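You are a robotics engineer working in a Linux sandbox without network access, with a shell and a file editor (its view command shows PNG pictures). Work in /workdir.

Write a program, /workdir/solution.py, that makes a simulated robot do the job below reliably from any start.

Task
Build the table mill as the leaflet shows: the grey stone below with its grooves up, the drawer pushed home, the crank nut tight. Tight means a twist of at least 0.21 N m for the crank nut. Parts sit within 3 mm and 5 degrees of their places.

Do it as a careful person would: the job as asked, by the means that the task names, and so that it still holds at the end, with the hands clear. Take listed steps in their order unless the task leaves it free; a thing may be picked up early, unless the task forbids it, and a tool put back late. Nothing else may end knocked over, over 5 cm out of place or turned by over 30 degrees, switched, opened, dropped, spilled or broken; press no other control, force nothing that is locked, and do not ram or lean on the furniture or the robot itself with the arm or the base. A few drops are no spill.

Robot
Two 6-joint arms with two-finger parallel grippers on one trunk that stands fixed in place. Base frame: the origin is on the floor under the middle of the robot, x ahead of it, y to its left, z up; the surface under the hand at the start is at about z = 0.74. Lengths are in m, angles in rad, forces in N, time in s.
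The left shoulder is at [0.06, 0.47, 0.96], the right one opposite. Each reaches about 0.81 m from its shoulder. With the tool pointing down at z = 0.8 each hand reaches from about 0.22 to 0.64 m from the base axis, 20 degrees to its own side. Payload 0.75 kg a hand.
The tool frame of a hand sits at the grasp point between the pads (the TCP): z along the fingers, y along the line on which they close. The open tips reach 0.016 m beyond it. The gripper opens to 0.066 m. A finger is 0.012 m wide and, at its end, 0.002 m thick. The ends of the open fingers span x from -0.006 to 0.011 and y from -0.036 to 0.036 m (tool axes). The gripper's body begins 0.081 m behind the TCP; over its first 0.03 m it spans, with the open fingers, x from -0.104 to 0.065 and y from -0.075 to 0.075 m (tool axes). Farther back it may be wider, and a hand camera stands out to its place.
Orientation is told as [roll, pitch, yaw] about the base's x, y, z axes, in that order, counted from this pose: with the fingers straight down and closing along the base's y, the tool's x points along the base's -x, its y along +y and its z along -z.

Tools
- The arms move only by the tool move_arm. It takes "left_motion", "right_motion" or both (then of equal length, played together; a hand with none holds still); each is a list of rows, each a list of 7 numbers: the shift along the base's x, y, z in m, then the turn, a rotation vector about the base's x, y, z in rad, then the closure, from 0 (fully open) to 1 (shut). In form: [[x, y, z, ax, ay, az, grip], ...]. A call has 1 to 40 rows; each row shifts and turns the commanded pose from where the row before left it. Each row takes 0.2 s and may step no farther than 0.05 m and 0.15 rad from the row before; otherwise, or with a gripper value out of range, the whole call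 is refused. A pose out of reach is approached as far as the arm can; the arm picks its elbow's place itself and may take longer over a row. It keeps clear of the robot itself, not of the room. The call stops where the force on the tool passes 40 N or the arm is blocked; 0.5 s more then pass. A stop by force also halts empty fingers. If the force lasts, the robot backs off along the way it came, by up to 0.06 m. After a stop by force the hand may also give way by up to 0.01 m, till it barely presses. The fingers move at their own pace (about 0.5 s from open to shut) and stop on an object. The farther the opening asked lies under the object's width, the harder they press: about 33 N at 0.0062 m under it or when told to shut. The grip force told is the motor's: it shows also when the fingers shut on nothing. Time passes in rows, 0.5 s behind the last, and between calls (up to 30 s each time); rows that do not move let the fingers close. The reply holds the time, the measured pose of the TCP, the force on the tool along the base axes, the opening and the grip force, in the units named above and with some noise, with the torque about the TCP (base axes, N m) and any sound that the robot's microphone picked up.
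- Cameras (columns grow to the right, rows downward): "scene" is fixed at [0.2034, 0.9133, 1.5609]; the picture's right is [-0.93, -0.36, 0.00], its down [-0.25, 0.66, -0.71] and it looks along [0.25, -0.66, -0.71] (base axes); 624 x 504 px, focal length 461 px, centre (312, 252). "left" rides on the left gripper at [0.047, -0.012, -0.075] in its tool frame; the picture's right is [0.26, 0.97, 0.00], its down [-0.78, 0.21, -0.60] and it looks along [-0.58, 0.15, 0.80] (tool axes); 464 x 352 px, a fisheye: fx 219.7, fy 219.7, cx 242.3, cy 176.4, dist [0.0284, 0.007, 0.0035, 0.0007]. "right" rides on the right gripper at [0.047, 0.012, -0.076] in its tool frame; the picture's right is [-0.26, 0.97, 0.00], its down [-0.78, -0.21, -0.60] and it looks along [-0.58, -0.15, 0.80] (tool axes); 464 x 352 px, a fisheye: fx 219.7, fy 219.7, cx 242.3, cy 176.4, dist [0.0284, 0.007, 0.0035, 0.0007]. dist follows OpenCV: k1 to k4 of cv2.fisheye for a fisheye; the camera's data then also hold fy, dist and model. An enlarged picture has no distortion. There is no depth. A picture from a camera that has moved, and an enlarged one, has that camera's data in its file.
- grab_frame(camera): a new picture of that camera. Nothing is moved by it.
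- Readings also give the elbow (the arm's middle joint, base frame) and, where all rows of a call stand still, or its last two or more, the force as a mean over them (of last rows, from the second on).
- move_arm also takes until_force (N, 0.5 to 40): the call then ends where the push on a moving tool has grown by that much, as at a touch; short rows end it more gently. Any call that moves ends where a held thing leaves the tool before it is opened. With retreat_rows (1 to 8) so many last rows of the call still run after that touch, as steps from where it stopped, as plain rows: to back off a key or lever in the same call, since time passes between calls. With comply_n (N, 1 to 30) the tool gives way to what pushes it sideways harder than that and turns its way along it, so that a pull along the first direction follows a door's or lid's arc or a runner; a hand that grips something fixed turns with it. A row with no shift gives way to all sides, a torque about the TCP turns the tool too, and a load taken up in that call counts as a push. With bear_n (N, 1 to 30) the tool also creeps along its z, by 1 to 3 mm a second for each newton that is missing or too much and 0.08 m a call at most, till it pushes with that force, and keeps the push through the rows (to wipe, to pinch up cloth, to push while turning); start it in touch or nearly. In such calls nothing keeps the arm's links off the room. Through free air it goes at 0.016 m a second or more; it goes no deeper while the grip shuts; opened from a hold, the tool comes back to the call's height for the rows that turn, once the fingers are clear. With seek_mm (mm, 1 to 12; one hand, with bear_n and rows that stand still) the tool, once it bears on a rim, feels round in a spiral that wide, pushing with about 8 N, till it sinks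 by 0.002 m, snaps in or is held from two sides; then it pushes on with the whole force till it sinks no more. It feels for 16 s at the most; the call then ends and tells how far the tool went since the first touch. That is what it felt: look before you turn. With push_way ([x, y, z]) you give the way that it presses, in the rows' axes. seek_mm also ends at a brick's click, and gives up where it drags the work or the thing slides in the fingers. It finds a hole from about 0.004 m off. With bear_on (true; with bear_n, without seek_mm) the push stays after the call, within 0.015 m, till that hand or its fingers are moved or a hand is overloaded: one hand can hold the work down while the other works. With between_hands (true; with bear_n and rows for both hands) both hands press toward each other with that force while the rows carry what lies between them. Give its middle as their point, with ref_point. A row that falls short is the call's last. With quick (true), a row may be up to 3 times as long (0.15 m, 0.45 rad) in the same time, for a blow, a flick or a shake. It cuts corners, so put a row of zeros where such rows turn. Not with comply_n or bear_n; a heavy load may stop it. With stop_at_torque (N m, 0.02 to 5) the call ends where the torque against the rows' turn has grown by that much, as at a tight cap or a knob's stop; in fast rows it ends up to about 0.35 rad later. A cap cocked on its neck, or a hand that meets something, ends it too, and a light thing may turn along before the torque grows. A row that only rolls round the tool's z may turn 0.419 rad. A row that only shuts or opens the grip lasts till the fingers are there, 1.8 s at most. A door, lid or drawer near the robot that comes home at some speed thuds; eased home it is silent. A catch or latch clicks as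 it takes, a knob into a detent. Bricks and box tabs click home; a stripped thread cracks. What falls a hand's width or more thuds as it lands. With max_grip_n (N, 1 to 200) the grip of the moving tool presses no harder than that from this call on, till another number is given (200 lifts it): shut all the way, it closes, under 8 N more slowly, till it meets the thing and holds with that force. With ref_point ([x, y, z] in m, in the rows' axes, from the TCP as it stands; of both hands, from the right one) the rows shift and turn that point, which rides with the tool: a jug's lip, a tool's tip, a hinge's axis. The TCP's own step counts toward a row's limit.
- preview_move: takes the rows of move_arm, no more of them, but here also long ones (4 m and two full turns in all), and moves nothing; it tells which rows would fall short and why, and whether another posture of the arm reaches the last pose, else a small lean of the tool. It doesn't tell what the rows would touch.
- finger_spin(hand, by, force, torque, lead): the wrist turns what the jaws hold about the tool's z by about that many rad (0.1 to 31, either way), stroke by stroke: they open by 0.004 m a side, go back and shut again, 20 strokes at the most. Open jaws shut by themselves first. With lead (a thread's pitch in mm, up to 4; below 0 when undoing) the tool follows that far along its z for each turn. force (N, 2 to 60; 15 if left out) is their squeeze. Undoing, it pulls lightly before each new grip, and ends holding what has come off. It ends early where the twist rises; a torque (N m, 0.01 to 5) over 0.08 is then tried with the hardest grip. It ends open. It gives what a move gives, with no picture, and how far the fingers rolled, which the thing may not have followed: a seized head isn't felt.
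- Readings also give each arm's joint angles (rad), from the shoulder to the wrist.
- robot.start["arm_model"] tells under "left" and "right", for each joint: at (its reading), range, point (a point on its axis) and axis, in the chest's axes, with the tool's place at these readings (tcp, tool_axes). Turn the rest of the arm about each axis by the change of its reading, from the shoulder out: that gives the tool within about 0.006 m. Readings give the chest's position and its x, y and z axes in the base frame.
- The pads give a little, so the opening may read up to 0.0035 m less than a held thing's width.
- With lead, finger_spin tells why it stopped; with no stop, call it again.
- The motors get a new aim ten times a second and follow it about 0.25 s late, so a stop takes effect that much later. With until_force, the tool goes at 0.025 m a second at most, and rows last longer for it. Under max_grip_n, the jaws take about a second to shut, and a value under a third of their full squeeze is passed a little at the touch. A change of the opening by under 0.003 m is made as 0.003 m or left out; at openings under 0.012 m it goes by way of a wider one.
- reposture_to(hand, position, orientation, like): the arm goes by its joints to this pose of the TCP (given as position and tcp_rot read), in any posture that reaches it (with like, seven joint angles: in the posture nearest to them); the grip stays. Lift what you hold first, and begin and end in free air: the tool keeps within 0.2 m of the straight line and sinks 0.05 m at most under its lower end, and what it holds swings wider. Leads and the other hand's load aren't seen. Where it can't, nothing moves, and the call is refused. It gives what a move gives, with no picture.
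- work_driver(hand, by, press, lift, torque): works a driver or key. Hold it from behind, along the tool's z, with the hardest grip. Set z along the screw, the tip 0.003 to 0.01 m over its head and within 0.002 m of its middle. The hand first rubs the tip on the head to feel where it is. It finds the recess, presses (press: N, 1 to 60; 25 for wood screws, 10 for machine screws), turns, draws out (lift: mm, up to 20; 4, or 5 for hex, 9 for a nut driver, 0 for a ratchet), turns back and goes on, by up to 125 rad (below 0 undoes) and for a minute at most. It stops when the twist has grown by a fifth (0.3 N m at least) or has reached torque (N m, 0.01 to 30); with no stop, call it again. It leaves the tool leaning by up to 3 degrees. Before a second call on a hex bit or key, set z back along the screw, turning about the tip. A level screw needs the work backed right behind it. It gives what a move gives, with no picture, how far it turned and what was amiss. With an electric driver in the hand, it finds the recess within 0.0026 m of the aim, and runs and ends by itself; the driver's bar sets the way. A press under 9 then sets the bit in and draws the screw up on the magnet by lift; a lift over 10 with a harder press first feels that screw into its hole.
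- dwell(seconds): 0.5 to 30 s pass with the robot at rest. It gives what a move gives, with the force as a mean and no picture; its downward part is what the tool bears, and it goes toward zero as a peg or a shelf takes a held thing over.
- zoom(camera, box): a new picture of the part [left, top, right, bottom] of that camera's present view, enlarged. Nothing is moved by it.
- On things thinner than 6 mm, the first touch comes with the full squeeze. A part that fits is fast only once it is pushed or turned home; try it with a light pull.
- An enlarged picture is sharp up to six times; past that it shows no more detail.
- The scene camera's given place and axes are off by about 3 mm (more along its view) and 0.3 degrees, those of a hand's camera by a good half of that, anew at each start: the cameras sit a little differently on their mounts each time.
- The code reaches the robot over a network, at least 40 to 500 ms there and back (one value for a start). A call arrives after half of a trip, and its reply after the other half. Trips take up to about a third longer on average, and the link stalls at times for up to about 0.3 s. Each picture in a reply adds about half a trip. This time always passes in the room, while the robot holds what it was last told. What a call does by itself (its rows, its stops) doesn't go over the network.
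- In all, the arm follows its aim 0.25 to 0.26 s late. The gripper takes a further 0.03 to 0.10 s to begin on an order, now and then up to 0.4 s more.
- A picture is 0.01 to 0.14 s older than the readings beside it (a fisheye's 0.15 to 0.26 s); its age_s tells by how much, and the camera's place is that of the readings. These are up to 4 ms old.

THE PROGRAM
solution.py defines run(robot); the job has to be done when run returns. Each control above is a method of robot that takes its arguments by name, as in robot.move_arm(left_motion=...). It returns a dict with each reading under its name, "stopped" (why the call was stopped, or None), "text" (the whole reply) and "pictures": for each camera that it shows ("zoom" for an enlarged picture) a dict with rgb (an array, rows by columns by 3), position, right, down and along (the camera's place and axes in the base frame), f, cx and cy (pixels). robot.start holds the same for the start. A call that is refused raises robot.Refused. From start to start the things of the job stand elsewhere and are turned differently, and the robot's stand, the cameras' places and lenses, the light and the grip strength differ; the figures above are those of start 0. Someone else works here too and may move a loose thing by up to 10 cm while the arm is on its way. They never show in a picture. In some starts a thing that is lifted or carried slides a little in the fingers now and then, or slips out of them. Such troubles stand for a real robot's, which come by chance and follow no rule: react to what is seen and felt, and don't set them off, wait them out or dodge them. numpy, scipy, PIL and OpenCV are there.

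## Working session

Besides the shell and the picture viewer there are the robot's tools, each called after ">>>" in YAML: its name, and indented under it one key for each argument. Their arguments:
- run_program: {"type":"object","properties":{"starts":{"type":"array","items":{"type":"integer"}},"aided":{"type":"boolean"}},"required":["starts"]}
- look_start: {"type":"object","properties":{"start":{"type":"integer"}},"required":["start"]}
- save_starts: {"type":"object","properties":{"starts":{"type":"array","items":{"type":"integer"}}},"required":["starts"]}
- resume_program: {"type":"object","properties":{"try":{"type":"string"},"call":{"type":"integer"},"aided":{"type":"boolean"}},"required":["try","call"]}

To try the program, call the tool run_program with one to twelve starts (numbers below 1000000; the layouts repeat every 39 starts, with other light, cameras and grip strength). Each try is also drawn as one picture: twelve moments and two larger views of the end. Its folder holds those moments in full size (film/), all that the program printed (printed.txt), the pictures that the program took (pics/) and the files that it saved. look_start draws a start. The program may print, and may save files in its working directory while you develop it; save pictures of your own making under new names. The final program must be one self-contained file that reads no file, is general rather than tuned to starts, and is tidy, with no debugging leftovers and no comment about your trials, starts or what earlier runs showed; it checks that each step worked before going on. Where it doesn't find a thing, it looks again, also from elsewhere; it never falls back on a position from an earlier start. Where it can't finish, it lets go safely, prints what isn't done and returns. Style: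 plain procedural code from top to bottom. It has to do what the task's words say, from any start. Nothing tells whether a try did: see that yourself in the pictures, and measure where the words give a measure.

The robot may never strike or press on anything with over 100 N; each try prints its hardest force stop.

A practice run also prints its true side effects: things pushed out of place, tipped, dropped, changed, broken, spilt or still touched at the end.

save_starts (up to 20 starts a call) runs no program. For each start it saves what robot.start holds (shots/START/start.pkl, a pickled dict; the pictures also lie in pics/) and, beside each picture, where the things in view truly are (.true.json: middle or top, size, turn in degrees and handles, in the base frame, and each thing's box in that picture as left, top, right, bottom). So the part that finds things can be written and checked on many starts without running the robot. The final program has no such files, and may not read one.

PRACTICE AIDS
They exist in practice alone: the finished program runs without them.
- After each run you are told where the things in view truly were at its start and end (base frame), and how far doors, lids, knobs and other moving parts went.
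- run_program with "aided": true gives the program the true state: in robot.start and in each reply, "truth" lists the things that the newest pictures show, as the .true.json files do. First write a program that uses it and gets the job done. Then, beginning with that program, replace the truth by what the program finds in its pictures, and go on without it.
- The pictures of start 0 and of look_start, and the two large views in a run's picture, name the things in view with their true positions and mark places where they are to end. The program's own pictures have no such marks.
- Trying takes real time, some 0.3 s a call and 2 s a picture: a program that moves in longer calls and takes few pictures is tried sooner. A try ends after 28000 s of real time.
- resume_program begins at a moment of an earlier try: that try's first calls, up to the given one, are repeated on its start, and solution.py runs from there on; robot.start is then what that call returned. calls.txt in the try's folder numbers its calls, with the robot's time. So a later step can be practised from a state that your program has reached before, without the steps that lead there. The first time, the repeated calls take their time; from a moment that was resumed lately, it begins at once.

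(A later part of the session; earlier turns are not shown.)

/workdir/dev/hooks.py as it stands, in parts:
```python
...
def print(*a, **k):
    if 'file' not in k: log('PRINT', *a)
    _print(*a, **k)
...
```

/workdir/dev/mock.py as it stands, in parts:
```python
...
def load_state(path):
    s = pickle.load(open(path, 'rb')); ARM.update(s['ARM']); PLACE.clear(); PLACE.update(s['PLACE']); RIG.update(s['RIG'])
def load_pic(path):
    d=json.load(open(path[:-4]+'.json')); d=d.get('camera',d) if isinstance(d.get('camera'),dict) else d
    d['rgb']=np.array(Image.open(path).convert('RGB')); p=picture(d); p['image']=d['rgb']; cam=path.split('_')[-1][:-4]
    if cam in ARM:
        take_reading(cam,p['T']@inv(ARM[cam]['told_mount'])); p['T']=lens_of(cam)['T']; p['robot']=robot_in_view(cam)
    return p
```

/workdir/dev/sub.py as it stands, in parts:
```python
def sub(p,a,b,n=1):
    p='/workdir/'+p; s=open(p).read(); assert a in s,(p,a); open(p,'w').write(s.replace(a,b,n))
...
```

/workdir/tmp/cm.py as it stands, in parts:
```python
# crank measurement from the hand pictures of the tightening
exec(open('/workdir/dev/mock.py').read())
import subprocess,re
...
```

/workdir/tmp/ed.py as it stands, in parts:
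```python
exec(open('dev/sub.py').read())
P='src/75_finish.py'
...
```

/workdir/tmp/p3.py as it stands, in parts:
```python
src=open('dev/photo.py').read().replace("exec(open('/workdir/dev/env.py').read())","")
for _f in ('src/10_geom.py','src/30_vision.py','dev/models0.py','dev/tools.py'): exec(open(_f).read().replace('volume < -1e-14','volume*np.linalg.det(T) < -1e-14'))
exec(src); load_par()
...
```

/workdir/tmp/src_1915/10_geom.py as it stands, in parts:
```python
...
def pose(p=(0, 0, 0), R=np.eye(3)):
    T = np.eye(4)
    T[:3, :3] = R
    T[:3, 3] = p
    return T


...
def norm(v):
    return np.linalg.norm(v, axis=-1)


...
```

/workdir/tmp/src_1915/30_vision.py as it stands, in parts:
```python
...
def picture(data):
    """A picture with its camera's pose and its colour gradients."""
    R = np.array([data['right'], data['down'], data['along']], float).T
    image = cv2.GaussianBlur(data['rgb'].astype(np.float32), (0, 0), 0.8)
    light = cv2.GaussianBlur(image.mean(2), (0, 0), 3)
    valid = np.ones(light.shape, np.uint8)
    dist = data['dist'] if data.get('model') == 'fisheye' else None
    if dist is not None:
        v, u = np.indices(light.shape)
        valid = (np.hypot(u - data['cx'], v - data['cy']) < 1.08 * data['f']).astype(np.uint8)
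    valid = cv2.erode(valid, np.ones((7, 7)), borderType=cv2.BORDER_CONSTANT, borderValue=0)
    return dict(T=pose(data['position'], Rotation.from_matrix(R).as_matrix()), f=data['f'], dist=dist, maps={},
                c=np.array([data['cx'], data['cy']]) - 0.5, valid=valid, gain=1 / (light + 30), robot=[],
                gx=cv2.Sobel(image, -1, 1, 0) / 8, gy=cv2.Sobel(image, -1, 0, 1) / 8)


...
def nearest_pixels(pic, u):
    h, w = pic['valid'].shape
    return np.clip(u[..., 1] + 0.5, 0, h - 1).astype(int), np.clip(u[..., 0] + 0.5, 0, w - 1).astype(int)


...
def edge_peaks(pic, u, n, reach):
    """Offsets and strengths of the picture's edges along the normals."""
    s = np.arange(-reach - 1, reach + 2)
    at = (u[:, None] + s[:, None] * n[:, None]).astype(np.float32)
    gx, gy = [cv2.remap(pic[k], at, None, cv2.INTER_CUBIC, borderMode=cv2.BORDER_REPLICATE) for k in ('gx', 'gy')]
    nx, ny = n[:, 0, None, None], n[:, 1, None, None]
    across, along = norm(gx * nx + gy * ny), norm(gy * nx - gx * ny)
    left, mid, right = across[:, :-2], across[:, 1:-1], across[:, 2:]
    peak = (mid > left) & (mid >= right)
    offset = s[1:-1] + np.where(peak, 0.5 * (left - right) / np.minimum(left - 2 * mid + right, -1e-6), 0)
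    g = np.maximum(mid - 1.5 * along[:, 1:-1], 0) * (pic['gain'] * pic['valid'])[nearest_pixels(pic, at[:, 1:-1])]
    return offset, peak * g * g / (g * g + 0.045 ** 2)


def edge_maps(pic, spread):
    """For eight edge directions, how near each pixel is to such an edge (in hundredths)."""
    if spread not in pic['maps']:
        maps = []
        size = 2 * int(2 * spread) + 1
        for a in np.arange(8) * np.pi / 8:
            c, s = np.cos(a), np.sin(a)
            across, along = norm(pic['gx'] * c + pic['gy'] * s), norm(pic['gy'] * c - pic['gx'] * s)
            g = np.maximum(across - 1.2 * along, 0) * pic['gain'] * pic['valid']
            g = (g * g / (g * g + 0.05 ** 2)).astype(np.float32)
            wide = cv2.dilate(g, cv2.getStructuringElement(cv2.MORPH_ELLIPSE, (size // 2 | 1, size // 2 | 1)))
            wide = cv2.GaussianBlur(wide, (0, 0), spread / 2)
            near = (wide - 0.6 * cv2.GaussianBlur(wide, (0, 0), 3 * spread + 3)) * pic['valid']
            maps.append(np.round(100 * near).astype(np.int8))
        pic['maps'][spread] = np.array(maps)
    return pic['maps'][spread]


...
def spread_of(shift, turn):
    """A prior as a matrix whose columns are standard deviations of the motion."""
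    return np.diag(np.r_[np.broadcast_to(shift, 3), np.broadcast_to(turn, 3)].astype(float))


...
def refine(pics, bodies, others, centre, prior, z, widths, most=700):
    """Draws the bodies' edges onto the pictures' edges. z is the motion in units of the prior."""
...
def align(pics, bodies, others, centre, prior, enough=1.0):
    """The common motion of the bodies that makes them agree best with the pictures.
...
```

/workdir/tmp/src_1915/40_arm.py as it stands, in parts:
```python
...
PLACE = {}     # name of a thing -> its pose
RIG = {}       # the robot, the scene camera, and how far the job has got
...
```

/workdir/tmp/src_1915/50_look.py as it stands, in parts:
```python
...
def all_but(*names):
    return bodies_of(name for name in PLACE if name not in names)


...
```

```bash
cd /workdir; export OMP_NUM_THREADS=1 OPENBLAS_NUM_THREADS=1; cat > tmp/m2.py <<'E'
exec(open('/workdir/dev/mock.py').read())
import glob
load_state('/workdir/runs/053_start81/dbg/'+sorted(os.listdir('/workdir/runs/053_start81/dbg'),key=lambda f:(not f.startswith('state'),len(f),f))[0])
np.set_printoptions(precision=4,suppress=True,linewidth=200)
for f in sorted(glob.glob('/workdir/runs/053_start81/pics/0[01]*_zoom.png'))[:5]:
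    p=load_pic(f); p['T']=RIG['scene']['T']; t=time.time()
    fit=align([p],all_but(),[],PLACE['base'][:3,3],spread_of(0.004,0.01))
    print(round(fit['score'],4),fit['count'],fit['z'],[int(edge_maps(p,s).astype(int).clip(0).sum()) for s in (2,3,5)],round(time.time()-t,2))
E
python3 tmp/m2.py; python3 - <<'E'
exec(open('dev/sub.py').read())
sub('src/30_vision.py', '''    """A picture with its camera's pose and its colour gradients."""''', '''    """A picture with its camera's pose, its colour gradients, and the gain that turns these into contrasts."""''')
sub('src/30_vision.py', '''    return dict(T=pose(data['position'], Rotation.from_matrix(R).as_matrix()), f=data['f'], dist=dist, maps={},
                c=np.array([data['cx'], data['cy']]) - 0.5, valid=valid, gain=1 / (light + 30), robot=[],
                gx=cv2.Sobel(image, -1, 1, 0) / 8, gy=cv2.Sobel(image, -1, 0, 1) / 8)
''', '''    gx, gy = [np.round(16 * cv2.Sobel(image, -1, *axis)).astype(np.int16) for axis in ((1, 0), (0, 1))]
    return dict(T=pose(data['position'], Rotation.from_matrix(R).as_matrix()), f=data['f'], dist=dist, maps={},
                c=np.array([data['cx'], data['cy']]) - 0.5, valid=valid, gain=valid / (128 * (light + 30)), robot=[],
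                gx=gx, gy=gy)
''')
sub('src/30_vision.py', "(pic['gain'] * pic['valid'])[nearest_pixels(pic, at[:, 1:-1])]", "pic['gain'][nearest_pixels(pic, at[:, 1:-1])]")
sub('src/30_vision.py', '''        size = 2 * int(2 * spread) + 1
        for a in np.arange(8) * np.pi / 8:
            c, s = np.cos(a), np.sin(a)
            across, along = norm(pic['gx'] * c + pic['gy'] * s), norm(pic['gy'] * c - pic['gx'] * s)
            g = np.maximum(across - 1.2 * along, 0) * pic['gain'] * pic['valid']
''', '''        size = 2 * int(2 * spread) + 1
        gx, gy = pic['gx'].astype(np.float32), pic['gy'].astype(np.float32)
        for a in np.arange(8) * np.pi / 8:
            c, s = float(np.cos(a)), float(np.sin(a))
            g = np.maximum(norm(gx * c + gy * s) - 1.2 * norm(gy * c - gx * s), 0) * pic['gain']
''')
E
python3 tmp/m2.py; grep -n "gain\|'gx'" src/*.py | cut -c1-140; grep -n "def norm" -A3 src/10_geom.py
```

```text
0.7745 676 [ 0.0949 -0.1545 -0.1069  0.008  -0.0245 -0.0032] [22819086, 27248264, 35594769] 0.88
0.7346 700 [ 0.0493 -0.0528 -0.0329 -0.0091 -0.022  -0.0101] [25370046, 30200516, 39504486] 0.91
0.652 700 [-0.0489  0.0519  0.0017 -0.0329  0.1547  0.0114] [23076488, 27759307, 37092944] 0.86
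0.582 700 [-0.1074  0.022  -0.0043  0.1562 -0.0241 -0.0584] [20714353, 24990890, 33359501] 0.83
0.784 700 [-0.0026 -0.0045  0.0143  0.027  -0.0273  0.005 ] [25090645, 29775102, 38644089] 0.82
0.7756 675 [ 0.0949 -0.1543 -0.1068  0.0079 -0.0244 -0.0033] [22819235, 27248407, 35594754] 0.74
0.7408 700 [ 0.0472 -0.0494 -0.0286 -0.0058 -0.0234 -0.0135] [25370182, 30200457, 39504478] 0.73
0.6565 700 [-0.0356  0.0438 -0.0088 -0.0366  0.1425  0.0176] [23076417, 27759229, 37092786] 0.74
0.5873 700 [-0.1037  0.0091 -0.0038  0.1439 -0.0393 -0.0648] [20714256, 24990951, 33359361] 0.7
0.7851 700 [ 0.0028 -0.0104  0.0146  0.0329 -0.0302  0.0051] [25090463, 29775058, 38643850] 0.67
src/30_vision.py:6:    """A picture with its camera's pose, its colour gradients, and the gain that turns these into contrasts."""
src/30_vision.py:18:                c=np.array([data['cx'], data['cy']]) - 0.5, valid=valid, gain=valid / (128 * (light + 30)), robot=[],
src/30_vision.py:97:    gx, gy = [cv2.remap(pic[k], at, None, cv2.INTER_CUBIC, borderMode=cv2.BORDER_REPLICATE) for k in ('gx', 'gy')]
src/30_vision.py:103:    g = np.maximum(mid - 1.5 * along[:, 1:-1], 0) * pic['gain'][nearest_pixels(pic, at[:, 1:-1])]
src/30_vision.py:112:        gx, gy = pic['gx'].astype(np.float32), pic['gy'].astype(np.float32)
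src/30_vision.py:115:            g = np.maximum(norm(gx * c + gy * s) - 1.2 * norm(gy * c - gx * s), 0) * pic['gain']
src/40_arm.py:232:    unless the tool is more askew than that, the aim is only shifted, by what does best against the friction."""
src/50_look.py:83:    gain, info = arm['doubt'] @ J.T, fit['info'] / 3
src/50_look.py:84:    arm['error'] = arm['error'] - gain @ np.linalg.solve(C, prior @ fit['z'])
src/50_look.py:85:    arm['doubt'] = arm['doubt'] - gain @ np.linalg.solve(np.eye(6) + info @ C, info) @ gain.T
src/50_look.py:158:    is tried again farther afield, also after each of the motions; but only a held thing may turn up far away."""
src/55_find.py:157:    return dict(pic, gain=pic['gain'] * (1 - cv2.dilate(known, np.ones((3, 3)))), maps={})
src/55_find.py:207:    """Finds the base again, however far it has slid."""
src/80_job.py:207:            raise Setback(f'the {kind(name)} had to be laid down again')
67:def norm(v):
68-    return np.linalg.norm(v, axis=-1)
69-
70-
```

```bash
cd /workdir; python3 - <<'E'
import cv2, numpy as np
print(cv2.__version__, np.__version__)
rng=np.random.default_rng(0)
a=cv2.GaussianBlur(rng.normal(size=(100,100,3)).astype(np.float32),(0,0),1.0)*4000
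at=rng.uniform(5,95,(200,50,2)).astype(np.float32)
f=cv2.remap(a,at,None,cv2.INTER_CUBIC,borderMode=cv2.BORDER_REPLICATE)
i=cv2.remap(np.round(a).astype(np.int16),at,None,cv2.INTER_CUBIC,borderMode=cv2.BORDER_REPLICATE)
print(f.std(), (f-i).std(), (f*i).sum()/(f*f).sum())
for d in (-0.03,-0.015,0,0.015,0.03):
    print(d,(cv2.remap(a,at+np.float32(d),None,cv2.INTER_CUBIC)-i).std())
E
```

```text
4.12.0 2.3.5
1141.583 0.37785953 0.99999475
-0.03 35.41214
-0.015 24.681765
0 0.37785953
0.015 25.270721
0.03 35.31958
```

```bash
cd /workdir; export OMP_NUM_THREADS=1 OPENBLAS_NUM_THREADS=1; cat > tmp/m3.py <<'E'
exec(open('/workdir/dev/mock.py').read())
import glob
load_state('/workdir/runs/053_start81/dbg/'+sorted(os.listdir('/workdir/runs/053_start81/dbg'),key=lambda f:(not f.startswith('state'),len(f),f))[0])
np.set_printoptions(precision=4,suppress=True,linewidth=200)
new=dict(picture=picture,edge_peaks=edge_peaks,edge_maps=edge_maps)
for which in ('new','old'):
  if which=='old': exec(open('/workdir/tmp/src_1915/30_vision.py').read())
  for f in sorted(glob.glob('/workdir/runs/053_start81/pics/0[01]*_zoom.png'))[:5]:
    p=load_pic(f); p['T']=RIG['scene']['T']
    fit=refine([p],all_but(),[],PLACE['base'][:3,3],spread_of(0.004,0.01),np.zeros(6),(1.5,1.2,1))
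    print(which,round(fit['score'],4),fit['count'],fit['z'])
E
python3 tmp/m3.py
```

```text
new 0.7756 675 [ 0.0866 -0.1459 -0.1041  0.0057 -0.022   0.0013]
new 0.7487 700 [ 0.0546 -0.0677 -0.0438 -0.0085 -0.0219 -0.008 ]
new 0.6567 700 [-0.0565  0.0568  0.008  -0.0328  0.1547  0.0178]
new 0.5861 700 [-0.1261  0.0253 -0.0202  0.1917  0.001  -0.0509]
new 0.7823 700 [-0.0102  0.005   0.0232  0.0313 -0.031   0.0078]
old 0.7753 674 [ 0.086  -0.1454 -0.1036  0.0058 -0.0218  0.0015]
old 0.7401 700 [ 0.0241 -0.03   -0.013  -0.0022 -0.0253  0.002 ]
old 0.6601 700 [-0.0529  0.0598  0.004  -0.0291  0.1691  0.0246]
old 0.5914 700 [-0.1274  0.0254 -0.0103  0.1744  0.     -0.0575]
old 0.7852 700 [ 0.0057 -0.0154  0.0081  0.0288 -0.0327  0.006 ]
```

```bash
cd /workdir && cat build.sh && ./build.sh final && wc -l solution.py && awk 'length>120' solution.py | head && grep -n -i "debug\|TODO\|print(" solution.py | head -40; free -m; ps aux --sort=-%mem | head -5
```

```text
#!/bin/bash
# ./build.sh [extra files]  -> dev build;  ./build.sh final -> final build
cd /workdir
if [ "$1" = final ]; then cat src/*.py > solution.py; else (echo "import os; os.environ['OMP_NUM_THREADS']=os.environ['OPENBLAS_NUM_THREADS']='1'"; cat src/*.py dev/hooks.py "$@") > solution.py; fi
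python3 -c "import ast;ast.parse(open('/workdir/solution.py').read())"
2483 solution.py
2469:            print(f'Trying anew: {setback}.')
2483:    print('Not done: ' + ', '.join(undone()) + '.' if undone() else 'The mill is built and its nut is tight.')
               total        used        free      shared  buff/cache   available
Mem:            3984         399        3449          13         407        3585
Swap:              0           0           0
USER       PID %CPU %MEM    VSZ   RSS TTY      STAT START   TIME COMMAND
root         1  0.7  0.3  67636 15508 ?        S<Ll 00:25  10:30 /process_api --firecracker-init --addr 0.0.0.0:2024 --max-ws-buffer-size 32768 --block-local-connections --log-vsock-port 5002 --control-vsock-port 5001 --listen-vsock-port 2024 --tcp-readiness-only --auth-required
agent      991  0.0  0.1   7112  4232 ?        R    22:38   0:00 ps aux --sort=-%mem
agent      444  0.0  0.0   6068  3444 ?        Ss   00:25   0:01 bash /dev/fd/3
```

```bash
cd /workdir && cat src/10_geom.py src/20_models.py
```

```text
from contextlib import suppress

import cv2
import numpy as np
from scipy.spatial import ConvexHull, cKDTree
from scipy.spatial.transform import Rotation

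MM = 0.001
DEG = np.pi / 180
UP = np.array([0.0, 0.0, 1.0])


# ---------------------------------------------------------------- poses (4 x 4 matrices)

def rot(vector):
    return cv2.Rodrigues(np.asarray(vector, float))[0]


def rotvec(R):
    return Rotation.from_matrix(R).as_rotvec()


def rot_x(a):
    return rot([a, 0, 0])


def rot_y(a):
    return rot([0, a, 0])


def rot_z(a):
    return rot([0, 0, a])


def pose(p=(0, 0, 0), R=np.eye(3)):
    T = np.eye(4)
    T[:3, :3] = R
    T[:3, 3] = p
    return T


def inv(T):
    return pose(-T[:3, :3].T @ T[:3, 3], T[:3, :3].T)


def apply(T, points):
    return np.asarray(points) @ T[:3, :3].T + T[:3, 3]


def shifted(T, shift):
    T = T.copy()
    T[..., :3, 3] += shift
    return T


def twist(d, centre):
    """The motion that shifts by d[:3] and turns by d[3:] about centre."""
    R = rot(d[3:])
    return pose(centre + d[:3] - R @ centre, R)


def difference(A, B):
    """Shift and turn that take pose B to pose A."""
    return np.r_[A[:3, 3] - B[:3, 3], rotvec(A[:3, :3] @ B[:3, :3].T)]


def norm(v):
    return np.linalg.norm(v, axis=-1)


def unit(v):
    return v / np.maximum(norm(v), 1e-12)[..., None]


def wrap(a, period=2 * np.pi):
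    return (a + period / 2) % period - period / 2


def heading(v):
    return np.arctan2(v[1], v[0])


def lean(T):
    return np.arccos(np.clip(T[2, 2], -1, 1))


def turn_between(a, b):
    """The shortest turn that takes direction a to direction b."""
    axis = np.cross(a, b)
    return rot(unit(axis) * np.arctan2(norm(axis), a @ b))


# ---------------------------------------------------------------- solids (given in mm)

def skin(rings, paint, closed=False):
    """A solid from rings of points, each anticlockwise seen from above, listed from the bottom up."""
    rings = np.array(rings, float)
    m, n = rings.shape[:2]
    paints = [paint] * m if isinstance(paint, str) else paint
    i = np.arange(n)
    faces, colours = [], []
    for k in range(m if closed else m - 1):
        a, b = k * n + i, k * n + (i + 1) % n
        c, d = (k + 1) % m * n + (i + 1) % n, (k + 1) % m * n + i
        faces += [np.c_[a, b, c], np.c_[a, c, d]]
        colours += [paints[k]] * 2 * n
    points = rings.reshape(-1, 3)
    if not closed:
        points = np.r_[points, [rings[0].mean(0), rings[-1].mean(0)]]
        top = (m - 1) * n
        faces += [np.c_[(i + 1) % n, i, i * 0 + m * n], np.c_[top + i, top + (i + 1) % n, i * 0 + m * n + 1]]
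        colours += [paints[0]] * n + [paints[-1]] * n
    return points, np.concatenate(faces), colours


def lathe(profile, paint, n=24, at=(0, 0), hollow=False):
    """A turned solid from (radius, z) pairs; with few sides the radius is that of the flats."""
    a = (np.arange(n) + 0.5) * 2 * np.pi / n
    k = 1 / np.cos(np.pi / n) ** (1 if n <= 8 else 0.67)
    return skin([np.c_[at[0] + k * r * np.cos(a), at[1] + k * r * np.sin(a), a * 0 + z] for r, z in profile],
                paint, hollow)


def prism(outline, z0, z1, paint):
    return skin([[(x, y, z) for x, y in outline] for z in (z0, z1)], paint)


def rectangle(x0, x1, y0, y1, z, inset=0):
    return [(x0 + inset, y0 + inset, z), (x1 - inset, y0 + inset, z), (x1 - inset, y1 - inset, z),
            (x0 + inset, y1 - inset, z)]


def box(x0, x1, y0, y1, z0, z1, paint, bevel=0):
    rings = [rectangle(x0, x1, y0, y1, z0), rectangle(x0, x1, y0, y1, z1 - bevel)]
    return skin(rings + ([rectangle(x0, x1, y0, y1, z1, bevel)] if bevel else []), paint)


def hole(x, y, z, r):
    """A hole is drawn as a dark spot."""
    return lathe([(r, z - 0.5), (r, z + 0.02)], 'dark', 16, (x, y))


def placed(solid, R=np.eye(3), shift=(0, 0, 0)):
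    faces = solid[1] if np.linalg.det(R) > 0 else solid[1][:, ::-1]
    return solid[0] @ R.T + shift, faces, solid[2]


def mesh(*solids, grain=4):
    """Joins solids and lists their edges with the faces on both sides. grain: how finely it is felt over."""
    first = np.cumsum([0] + [len(s[0]) for s in solids])
    V = np.concatenate([s[0] for s in solids]) * MM
    F = np.concatenate([s[1] + k for s, k in zip(solids, first)])
    paint = np.concatenate([s[2] for s in solids])
    area = np.cross(V[F[:, 1]] - V[F[:, 0]], V[F[:, 2]] - V[F[:, 0]]) / 2
    N = unit(area)
    ends = np.sort(F[:, [0, 1, 1, 2, 2, 0]].reshape(-1, 2), axis=1)
    order = np.lexsort(ends.T)
    sides = (order // 3).reshape(-1, 2)
    bend = (N[sides[:, 0]] * N[sides[:, 1]]).sum(1)
    drawn = (bend < np.cos(24 * DEG)) | (paint[sides[:, 0]] != paint[sides[:, 1]])
    keep = drawn | (bend < 0.9999)
    centre = (V.min(0) + V.max(0)) / 2
    return dict(V=V, F=F, N=N, area=norm(area), paint=paint, E=ends[order[::2]][keep], sides=sides[keep],
                drawn=drawn[keep], centre=centre, half=V.max(0) - centre, radius=norm(V - centre).max(),
                mass_centre=np.average(V[F].mean(1), 0, norm(area)), grain=grain * MM)


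def dots(m, spacing):
    """Points spread evenly over a mesh."""
    if spacing not in m:
        rng = np.random.default_rng(0)
        faces = rng.choice(len(m['F']), int(4 * m['area'].sum() / spacing ** 2), p=m['area'] / m['area'].sum())
        inner = (m['V'][m['F'][faces]] * rng.dirichlet([1, 1, 1], len(faces))[..., None]).sum(1)
        rims = [np.linspace(a, b, int(norm(b - a) / spacing) + 2) for a, b in m['V'][m['E'][m['drawn']]]]
        points = np.concatenate(rims + [inner])
        m[spacing] = points[np.unique(np.round(points / spacing) @ [1, 1e3, 1e6], return_index=True)[1]]
    return m[spacing]


# ---------------------------------------------------------------- the kit

TABLE_TOP = 0.740
MAT_TOP = 0.752
QUARTERS = [rot_z(k * np.pi / 2) for k in range(4)]
HALF_TURN = QUARTERS[2]
LEG_HOLES = [(68, -68), (68, 68), (-68, 68), (-68, -68)]
STUD = (0, -140)


def nut_solid():
    a = np.arange(36) * np.pi / 18
    lobes = 13.9 + 1.15 * np.cos(6 * a)
    rings = [(8.8, 0), (8.8, 6.7), (lobes, 6.7), (lobes, 17.8), (4.6, 17.8), (4.6, 0)]
    return skin([np.c_[r * np.cos(a), r * np.sin(a), a * 0 + z] for r, z in rings], 'brass', True)


def frame_solids():
    half = [box(-80, 80, 57, 79, 0, 12, 'maple'), box(26, 38, -57, 57, 0, 12, 'maple'),
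            box(-26, 26, 26, 38, 0, 12, 'maple'), hole(68, 68, 12, 6), hole(-68, 68, 12, 6)]
    return half + [placed(s, HALF_TURN) for s in half]


KNOB = placed(lathe([(4.3, 25), (6, 31), (7, 37.5), (4.3, 38.8)], 'brass', 16), rot_y(-np.pi / 2), (0, 0, 17.8))
MESH = dict(
    base=mesh(box(-85, 85, -85, 85, 44, 60, 'oak'), box(-85, 85, -174.5, 85, 0, 8, 'oak'),
              box(-83, 83, 27.7, 83, 8, 44, 'oak'), box(-83, 83, -83, -27.7, 8, 44, 'oak'),
              box(-31.7, 31.7, -171.3, -85, 8, 60, 'oak'), box(-155, -85, -40, 40, 0, 8, 'oak'),
              box(-154, -85, 27.5, 37, 8, 15.3, 'walnut', 3), box(-154, -85, -37, -27.5, 8, 15.3, 'walnut', 3),
              *[hole(x, y, 60, 5.5) for x, y in LEG_HOLES],
              *[placed(box(64, 76, -18, 18, 60, 68, 'walnut', 3), R) for R in QUARTERS],
              lathe([(13.5, 60), (13.5, 65), (11.4, 68), (7, 68), (5.3, 66), (5.3, 60)], 'brass', hollow=True),
              lathe([(14, 60), (14, 66)], 'brass', at=STUD), lathe([(4, 66), (4, 97), (2.8, 98)], 'steel', 16, STUD)),
    mat=mesh(box(-245, 105, -515, 425, -12, 0, 'mat')),
    rack=mesh(box(-17, 17, -92, 92, 0, 14, 'walnut')),
    block=mesh(box(-17, 17, -17, 17, 0, 24.6, 'oak')),
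    drawer=mesh(skin([rectangle(-25.2, 38.8, -26, 26, z, inset) for z, inset in ((0, 0), (32, 0), (32, 4), (3, 4))],
                     'maple'), KNOB),
    knob=mesh(KNOB),
    bed=mesh(lathe([(50, 0), (50, 9), (50, 17.4), (50, 24), (14.2, 24), (14.2, 0)],
                   ['grey', 'iron'] + ['grey'] * 4, 40, hollow=True)),
    spindle=mesh(lathe([(3.5, 0), (5, 2), (5, 62), (3.5, 64)], 'steel', 16)),
    rynd=mesh(lathe([(24, 0), (24, 2), (16, 2), (16, 11), (13.5, 14), (5.5, 14), (5.5, 0)], 'iron', hollow=True)),
    runner=mesh(lathe([(50, 0), (50, 11.2), (50, 21.6), (50, 30), (16.5, 30), (16.5, 0)],
                      ['cream', 'iron'] + ['cream'] * 4, 40, hollow=True)),
    case=mesh(lathe([(63, 0), (63, 74), (26, 74), (26, 64), (56, 64), (56, 0)], 'maple', 8, hollow=True),
              *[lathe([(63.8, z), (63.8, z + 5.5), (62, z + 5.5), (62, z)], 'brass', 8, hollow=True)
                for z in (14.5, 52.5)]),
    damsel=mesh(lathe([(9.4, 0), (9.4, 12), (6.8, 16), (6.8, 28.4), (8.9, 30), (8.9, 53), (7, 55)], 'brass', 16)),
    leg=mesh(lathe([(3, 0), (5, 3), (5, 15), (8.9, 15), (8.9, 24), (8.3, 26), (8.3, 104), (8.9, 106),
                    (8.9, 115), (5, 115), (5, 127), (3, 130)], 'walnut', 16)),
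    frame=mesh(*frame_solids()),
    hopper=mesh(lathe([(22, 0), (25, 4), (25, 14), (32, 14), (32, 18), (29, 18), (48, 56), (48, 72), (44, 72),
                       (44, 56), (8, 7), (8, 0)], 'walnut', 4, hollow=True)),
    lid=mesh(box(-49, 49, -49, 49, 7.5, 11.6, 'maple'), box(-40, 40, -40, 40, 0, 7.5, 'maple'),
             lathe([(8.9, 11.6), (8.9, 28), (6, 31)], 'walnut', 16)),
    crank=mesh(lathe([(13, 0), (13, 14), (4.6, 14), (4.6, 0)], 'iron', hollow=True),
               box(10, 59, -6.6, 6.6, 0.5, 8, 'iron'),
               prism([(-10, 7.5), (-37.6, 18.4), (-43.6, 0), (-37.6, -18.4), (-10, -7.5)], 0.5, 13.7, 'iron'),
               lathe([(7.8, 8), (7.8, 43), (5.3, 46)], 'red', 16, (53, 0))),
    nut=mesh(nut_solid()))

# The leaflet's order. For each part: its seat on the base (mm), and the heights over the seat (mm) at which it is
# free of everything and at which its fit begins. The drawer's seat is on its runners, the nut's on top of its thread.
STEPS = dict(drawer=((-127, 0, 8), 8, 8), bed=((0, 0, 60), 8, 8), spindle=((0, 0, 44), 40, 24),
             rynd=((0, 0, 84), 24, 24), runner=((0, 0, 86), 22, 12), case=((0, 0, 60), 64, 8),
             damsel=((0, 0, 98), 36, 10),
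             **{f'leg{k + 1}': ((x, y, 45), 15, 15) for k, (x, y) in enumerate(LEG_HOLES)},
             frame=((0, 0, 160), 15, 15), hopper=((0, 0, 158), 17, 14), crank=((*STUD, 66), 32, 32),
             lid=((0, 0, 223), 8, 8), nut=((*STUD, 87.5), 10.5, 10.5))
DRAWER_HOME = (-58, 0, 8)
NUT_HOME = (*STUD, 80)

# What a part is slipped onto where that has some play: the things, and the height of their tips (mm).
BEARERS = dict(rynd=(['spindle'], 64), runner=(['rynd'], 14), damsel=(['spindle'], 64),
               frame=(['leg1', 'leg2', 'leg3', 'leg4'], 130))

# For each kind of part: how far out its fit reaches (mm), and how far askew it may go in and be let go (rad).
FITS = dict(drawer=(30, 0.04), bed=(14, 0.04), spindle=(5, 0.025), rynd=(6, 0.04), runner=(16, 0.04), case=(60, 0.04),
            damsel=(9, 0.025), leg=(9, 0.018), frame=(96, 0.016), hopper=(25, 0.04), crank=(5, 0.03), lid=(40, 0.04),
            nut=(5, 0.04))
SLIM = ('spindle', 'damsel', 'leg')
HEAVY = ('bed', 'runner', 'case')

# In how many turns about its upright axis a part looks the same; ROUND stands for any.
ROUND = 24
FOLD = dict(drawer=1, bed=ROUND, spindle=ROUND, rynd=ROUND, runner=ROUND, case=8, damsel=ROUND, leg=ROUND, frame=2,
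            hopper=4, lid=4, crank=1, nut=6)

# Where the fingers may pinch a part: the middle, the heading of the closing line in degrees (None: upright), the
# width, how far the tips reach past the middle, and a cost for the less firm holds.
PINCHES = dict(
    drawer=[((x, 0, 25), 90, 52, 6, 0.1) for x in (-14, 7, 28)]
    + [((x, y, 26), 90, 4, 6, 0.3) for x in (-5, 18) for y in (-24, 24)]
    + [((x, 0, 28), 0, 4, 5, 0.5) for x in (-23.2, 36.8)],
    bed=[((0, 32, 22), 90, 39, 11, 0)],
    spindle=[((0, 0, z), 90, 10, depth, cost) for z, depth, cost in ((54, 7, 0), (44, 7, 0.2), (50, 2, 1))],
    rynd=[((0, 0, 10), 90, 32, 4.5, 0)],
    runner=[((0, 33, 28), 90, 36, 9, 0)],
    case=[((0, 44.5, 71), 90, 38, 8.5, 0)],
    damsel=[((0, 0, z), 90, 18, depth, cost)
            for z, depth, cost in ((47, 7, 0), (38, 7, 0.3), (7, 7, 0.5), (46, 4, 0.6), (45, 2, 1.3), (6, 3, 1.3))],
    leg=[((0, 0, z), 90, 17, 9, 0) for z in (35, 50, 65, 80, 95)] + [((0, 0, z), 90, 17, 4, 0.8) for z in (55, 75)],
    frame=[((x, 68, 7), 90, 22, 5, abs(x) / 100) for x in (-52, 0, 52)]
    + [((32, y, 7), 0, 12, 5, abs(y) / 150) for y in (-44, 0, 44)] + [((0, 32, 7), 90, 12, 5, 0)],
    hopper=[((x, 46, 65), 90, 4, 6, abs(x) / 50) for x in (-20, 0, 20)] + [((0, 0, 7), 90, 50, 6, 0.3)],
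    lid=[((0, 0, 22), a, 18, 6, 0) for a in range(0, 90, 15)],
    crank=[((0, 0, 9), a, 26, 6, 0) for a in (60, 75, 90, 105, 120)] + [((-33, 0, 8), 90, 33, 5, 1.5)]
    + [((24, 0, 5), 90, 13, 3, 1.0)] + [((53, 0, 30), a, 16, 8, 1 + 2 * np.sin(a * DEG)) for a in range(0, 180, 15)],
    nut=[((0, 0, 13), 90, 26, 5, 0)])


# ---------------------------------------------------------------- the robot's shape

def finger_meshes(side):
    """A finger's end, whose edges are known exactly, and the rest of it."""
    flip = np.diag([1, side, 1])
    joint = rectangle(-17.6, 16.8, 4.4, 21.8, -28)
    end = mesh(placed(skin([joint, rectangle(-1.6, 8.5, -0.1, 1, 16)], 'hand'), flip), grain=2)
    lengthwise = (end['V'][end['E']][:, :, 2] > -20 * MM).any(1)
    end.update({key: end[key][lengthwise] for key in ('E', 'sides', 'drawn')})
    rest = [rectangle(-22, 22, 6, 27, -85), rectangle(-28, 29, 6, 27, -56), rectangle(-24, 29, 5, 27, -43), joint]
    return end, mesh(placed(skin(rest, 'hand'), flip), grain=6)


FINGER = {side: finger_meshes(side) for side in (1, -1)}
PALM = mesh(prism([(-24, -76), (20, -76), (28, 0), (20, 76), (-24, 76), (-38, 0)], -105, -74, 'hand'),
            box(-36, 28, -28, 28, -225, -105, 'hand'),
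            placed(prism([(-117, -122), (-76, -145), (-36, -137), (-36, -110), (-104, -89)], -26, 26, 'hand'),
                   rot_x(np.pi / 2)), grain=10)
CAMERA_MOUNT = mesh(box(22, 65, -24, 24, -88, -70, 'hand'), grain=7)
UPPER_LINK = mesh(box(-25, 25, -26, 26, 0, 255, 'hand'), box(-25, 85, -57, 57, 255, 325, 'hand'), grain=20)
FORE_LINK = mesh(box(-30, 32, -57, 57, -20, 55, 'hand'), box(-28, 30, -34, 34, 55, 322, 'hand'), grain=20)
PEDESTAL = mesh(lathe([(105, -220), (105, -60), (60, -60), (60, 40)], 'hand', 8), grain=20)
```

```bash
cd /workdir && cat src/30_vision.py
```

```text
# ---------------------------------------------------------------- pictures and rays

def picture(data):
    """A picture with its camera's pose, its colour gradients, and the gain that turns these into contrasts."""
    R = np.array([data['right'], data['down'], data['along']], float).T
    image = cv2.GaussianBlur(data['rgb'].astype(np.float32), (0, 0), 0.8)
    light = cv2.GaussianBlur(image.mean(2), (0, 0), 3)
    valid = np.ones(light.shape, np.uint8)
    dist = data['dist'] if data.get('model') == 'fisheye' else None
    if dist is not None:
        v, u = np.indices(light.shape)
        valid = (np.hypot(u - data['cx'], v - data['cy']) < 1.08 * data['f']).astype(np.uint8)
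    valid = cv2.erode(valid, np.ones((7, 7)), borderType=cv2.BORDER_CONSTANT, borderValue=0)
    gx, gy = [np.round(16 * cv2.Sobel(image, -1, *axis)).astype(np.int16) for axis in ((1, 0), (0, 1))]
    return dict(T=pose(data['position'], Rotation.from_matrix(R).as_matrix()), f=data['f'], dist=dist, maps={},
                c=np.array([data['cx'], data['cy']]) - 0.5, valid=valid, gain=valid / (128 * (light + 30)), robot=[],
                gx=gx, gy=gy)


def project(pic, points):
    X = (points - pic['T'][:3, 3]) @ pic['T'][:3, :3]
    if pic['dist'] is None:
        return X[..., :2] / np.maximum(X[..., 2:], 1e-4) * pic['f'] + pic['c']
    r = np.maximum(np.hypot(X[..., 0], X[..., 1]), 1e-9)
    a = np.arctan2(r, X[..., 2])
    a = a * np.polyval(np.r_[pic['dist'][::-1], 1], a * a)
    return X[..., :2] * (a / r * pic['f'])[..., None] + pic['c']


def nearest_pixels(pic, u):
    h, w = pic['valid'].shape
    return np.clip(u[..., 1] + 0.5, 0, h - 1).astype(int), np.clip(u[..., 0] + 0.5, 0, w - 1).astype(int)


def in_view(pic, points):
    return pic['valid'][nearest_pixels(pic, project(pic, points))] > 0


def hidden(eye, points, bodies, slack=0.5 * MM):
    """Which points lie behind one of the bodies, (mesh, pose) pairs, as seen from eye."""
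    out = np.zeros(len(points), bool)
    rays = points - eye
    length = norm(rays)
    rays = rays / length[:, None]
    for m, T in bodies:
        to = apply(T, m['centre']) - eye
        along = np.clip(rays @ to, 0, length)
        near = np.nonzero(~out & (norm(rays * along[:, None] - to) < m['radius']))[0]
        if len(near):
            corners = (apply(T, m['V']) - eye)[m['F']]
            a, b, c = corners.transpose(1, 0, 2)
            walls = np.array([np.cross(b, c), np.cross(c, a), np.cross(a, b)])
            volume = (walls[0] * a).sum(1)
            front = volume < -1e-14
            walls = (walls[:, front] / volume[front, None]).astype(np.float32)
            ends = (rays[near] * (length[near, None] - slack)).astype(np.float32)
            u, v, w = ends @ walls[0].T, ends @ walls[1].T, ends @ walls[2].T
            out[near] = ((u >= 0) & (v >= 0) & (w >= 0) & (u + v + w > 1)).any(1)
    return out


def outline(pic, bodies, others, gap=3.0, most=700):
    """Points on the edges of the bodies that the picture shows, with the edges' directions."""
    eye = pic['T'][:3, 3]
    starts, ends = [], []
    for m, T in bodies:
        front = ((apply(inv(T), eye) - m['V'][m['F'][:, 0]]) * m['N']).sum(1)[m['sides']] > 0
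        E = m['E'][(m['drawn'] & front.any(1)) | (front[:, 0] != front[:, 1])]
        starts.append(apply(T, m['V'][E[:, 0]]))
        ends.append(apply(T, m['V'][E[:, 1]]))
    a, b = np.concatenate(starts), np.concatenate(ends)
    total = np.r_[0, np.cumsum(norm(unit(a - eye) - unit(b - eye)) * pic['f'] + 1e-9)]
    at = np.arange(0.5, total[-1], max(gap, total[-1] / (5 * most)))
    k = np.searchsorted(total, at) - 1
    points = a[k] + (b - a)[k] * ((at - total[k]) / (total[k + 1] - total[k]))[:, None]
    seen = np.nonzero(in_view(pic, points))[0]
    seen = seen[~hidden(eye, points[seen], pic['robot'] + others + bodies)]
    if len(seen) > most:
        seen = seen[np.linspace(0, len(seen) - 1, most).astype(int)]
    return points[seen], unit(b - a)[k[seen]]


def linearise(pic, points, along, centre):
    """Pixels, edge normals, and the pixels' change under a small motion about centre."""
    u = project(pic, points)
    J = np.stack([(project(pic, points + e * 1e-5) - u) / 1e-5 for e in np.eye(3)], -1)
    t = unit((J @ along[:, :, None])[..., 0])
    return u, np.c_[-t[:, 1], t[:, 0]], np.concatenate([J, np.cross((points - centre)[:, None], J)], -1)


def edge_peaks(pic, u, n, reach):
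    """Offsets and strengths of the picture's edges along the normals."""
    s = np.arange(-reach - 1, reach + 2)
    at = (u[:, None] + s[:, None] * n[:, None]).astype(np.float32)
    gx, gy = [cv2.remap(pic[k], at, None, cv2.INTER_CUBIC, borderMode=cv2.BORDER_REPLICATE) for k in ('gx', 'gy')]
    nx, ny = n[:, 0, None, None], n[:, 1, None, None]
    across, along = norm(gx * nx + gy * ny), norm(gy * nx - gx * ny)
    left, mid, right = across[:, :-2], across[:, 1:-1], across[:, 2:]
    peak = (mid > left) & (mid >= right)
    offset = s[1:-1] + np.where(peak, 0.5 * (left - right) / np.minimum(left - 2 * mid + right, -1e-6), 0)
    g = np.maximum(mid - 1.5 * along[:, 1:-1], 0) * pic['gain'][nearest_pixels(pic, at[:, 1:-1])]
    return offset, peak * g * g / (g * g + 0.045 ** 2)


def edge_maps(pic, spread):
    """For eight edge directions, how near each pixel is to such an edge (in hundredths)."""
    if spread not in pic['maps']:
        maps = []
        size = 2 * int(2 * spread) + 1
        gx, gy = pic['gx'].astype(np.float32), pic['gy'].astype(np.float32)
        for a in np.arange(8) * np.pi / 8:
            c, s = float(np.cos(a)), float(np.sin(a))
            g = np.maximum(norm(gx * c + gy * s) - 1.2 * norm(gy * c - gx * s), 0) * pic['gain']
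            g = (g * g / (g * g + 0.05 ** 2)).astype(np.float32)
            wide = cv2.dilate(g, cv2.getStructuringElement(cv2.MORPH_ELLIPSE, (size // 2 | 1, size // 2 | 1)))
            wide = cv2.GaussianBlur(wide, (0, 0), spread / 2)
            near = (wide - 0.6 * cv2.GaussianBlur(wide, (0, 0), 3 * spread + 3)) * pic['valid']
            maps.append(np.round(100 * near).astype(np.int8))
        pic['maps'][spread] = np.array(maps)
    return pic['maps'][spread]


def edge_votes(pic, u, n, spread):
    """The mean of the edge maps over pixels u (..., points, 2) for edges with normals n."""
    k = np.round(np.arctan2(n[:, 1], n[:, 0]) / (np.pi / 8)).astype(int) % 8
    return edge_maps(pic, spread)[(k, *nearest_pixels(pic, u))].mean(-1) / 100


# ---------------------------------------------------------------- fitting models to pictures

def spread_of(shift, turn):
    """A prior as a matrix whose columns are standard deviations of the motion."""
    return np.diag(np.r_[np.broadcast_to(shift, 3), np.broadcast_to(turn, 3)].astype(float))


def rough_guesses(pic, bodies, others, centre, prior, count):
    """The likeliest motions of the bodies within the prior, by random search on the edge maps."""
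    points, along = outline(pic, bodies, others, most=260)
    if len(points) < 12:
        return []
    u, n, J = linearise(pic, points, along, centre)
    J = (J @ prior).astype(np.float32)
    size, axes = np.linalg.eigh(np.einsum('nij,nik->jk', J, J) / len(u))
    size = np.sqrt(np.maximum(size, 1e-9))
    if size.max() < 1.5:
        return []
    rng = np.random.default_rng(0)
    z = rng.normal(size=(2500, prior.shape[1])) * 1.2
    for spread in (5, 3, 3, 2, 2):
        at = u + (z.astype(np.float32) @ J.reshape(-1, J.shape[2]).T).reshape(len(z), -1, 2)
        z = z[np.argsort(0.002 * (z * z).sum(1) - edge_votes(pic, at, n, spread))]
        best = []
        far = np.ones(len(z), bool)
        while far.any() and len(best) < 16:
            best.append(z[far.argmax()])
            far &= norm((z - best[-1]) @ axes * size) > spread
        best = np.array(best)
        noise = rng.normal(size=(70, *best.shape)) * np.minimum(0.4 * spread / size, 0.7) @ axes.T
        z = np.r_[best, (best + noise).reshape(-1, best.shape[1])]
    return list(best[:count])


def refine(pics, bodies, others, centre, prior, z, widths, most=700):
    """Draws the bodies' edges onto the pictures' edges. z is the motion in units of the prior."""
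    fit = dict(motion=np.eye(4), score=0.0, count=0, support=0.0, info=np.zeros((6, 6)), z=z)
    for width in widths:
        motion = twist(prior @ z, centre)
        moved = [(m, motion @ T) for m, T in bodies]
        rows, offsets, strengths = [], [], []
        for pic in pics:
            points, along = outline(pic, moved, others, most=most)
            if len(points):
                u, n, J = linearise(pic, points, along, apply(motion, centre))
                offset, strength = edge_peaks(pic, u, n, int(2.5 * width + 2))
                rows.append((n[:, None] @ J)[:, 0])
                offsets.append(offset)
                strengths.append(strength)
        if sum(map(len, rows)) < 8:
            return fit
        J, offset, strength = np.concatenate(rows), np.concatenate(offsets), np.concatenate(strengths)
        A = J @ prior
        step = np.zeros(len(z))
        for sigma in np.geomspace(width, max(0.6 * width, 0.6), 6):
            w = strength * np.exp(-0.5 * ((offset - (A @ step)[:, None]) / sigma) ** 2)
            total = w.sum(1)
            target = (w * offset).sum(1) / (total + 1e-9)
            weight = total / (total + 0.25) / (4 * sigma * sigma)
            H = A.T @ (A * weight[:, None]) + np.eye(len(z))
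            step = np.linalg.solve(H, A.T @ (weight * target) - z)
        z = z + step
        match = (strength * np.exp(-0.5 * (offset - (A @ step)[:, None]) ** 2)).max(1)
        fit = dict(motion=twist(prior @ z, centre), score=match.mean(), count=len(J), support=match.sum(),
                   info=J.T @ (J * weight[:, None]), z=z)
    return fit


def merit(fit):
    return fit['score'] * fit['count'] / (fit['count'] + 15) - 0.002 * fit['z'] @ fit['z']


def align(pics, bodies, others, centre, prior, enough=1.0):
    """The common motion of the bodies that makes them agree best with the pictures.
    The search goes farther afield unless the nearest fit scores enough."""
    fits = [refine(pics, bodies, others, centre, prior, np.zeros(prior.shape[1]), widths, 300)
            for widths in ((4, 2, 1.2), (1.5, 1.2))]
    if max(fit['score'] for fit in fits) < enough:
        for pic in pics:
            fits += [refine(pics, bodies, others, centre, prior, z, (2.5, 1.2), 300)
                     for z in rough_guesses(pic, bodies, others, centre, prior, 4 - len(pics) // 2)]
    return refine(pics, bodies, others, centre, prior, max(fits, key=merit)['z'], (1.5, 1.0))
```

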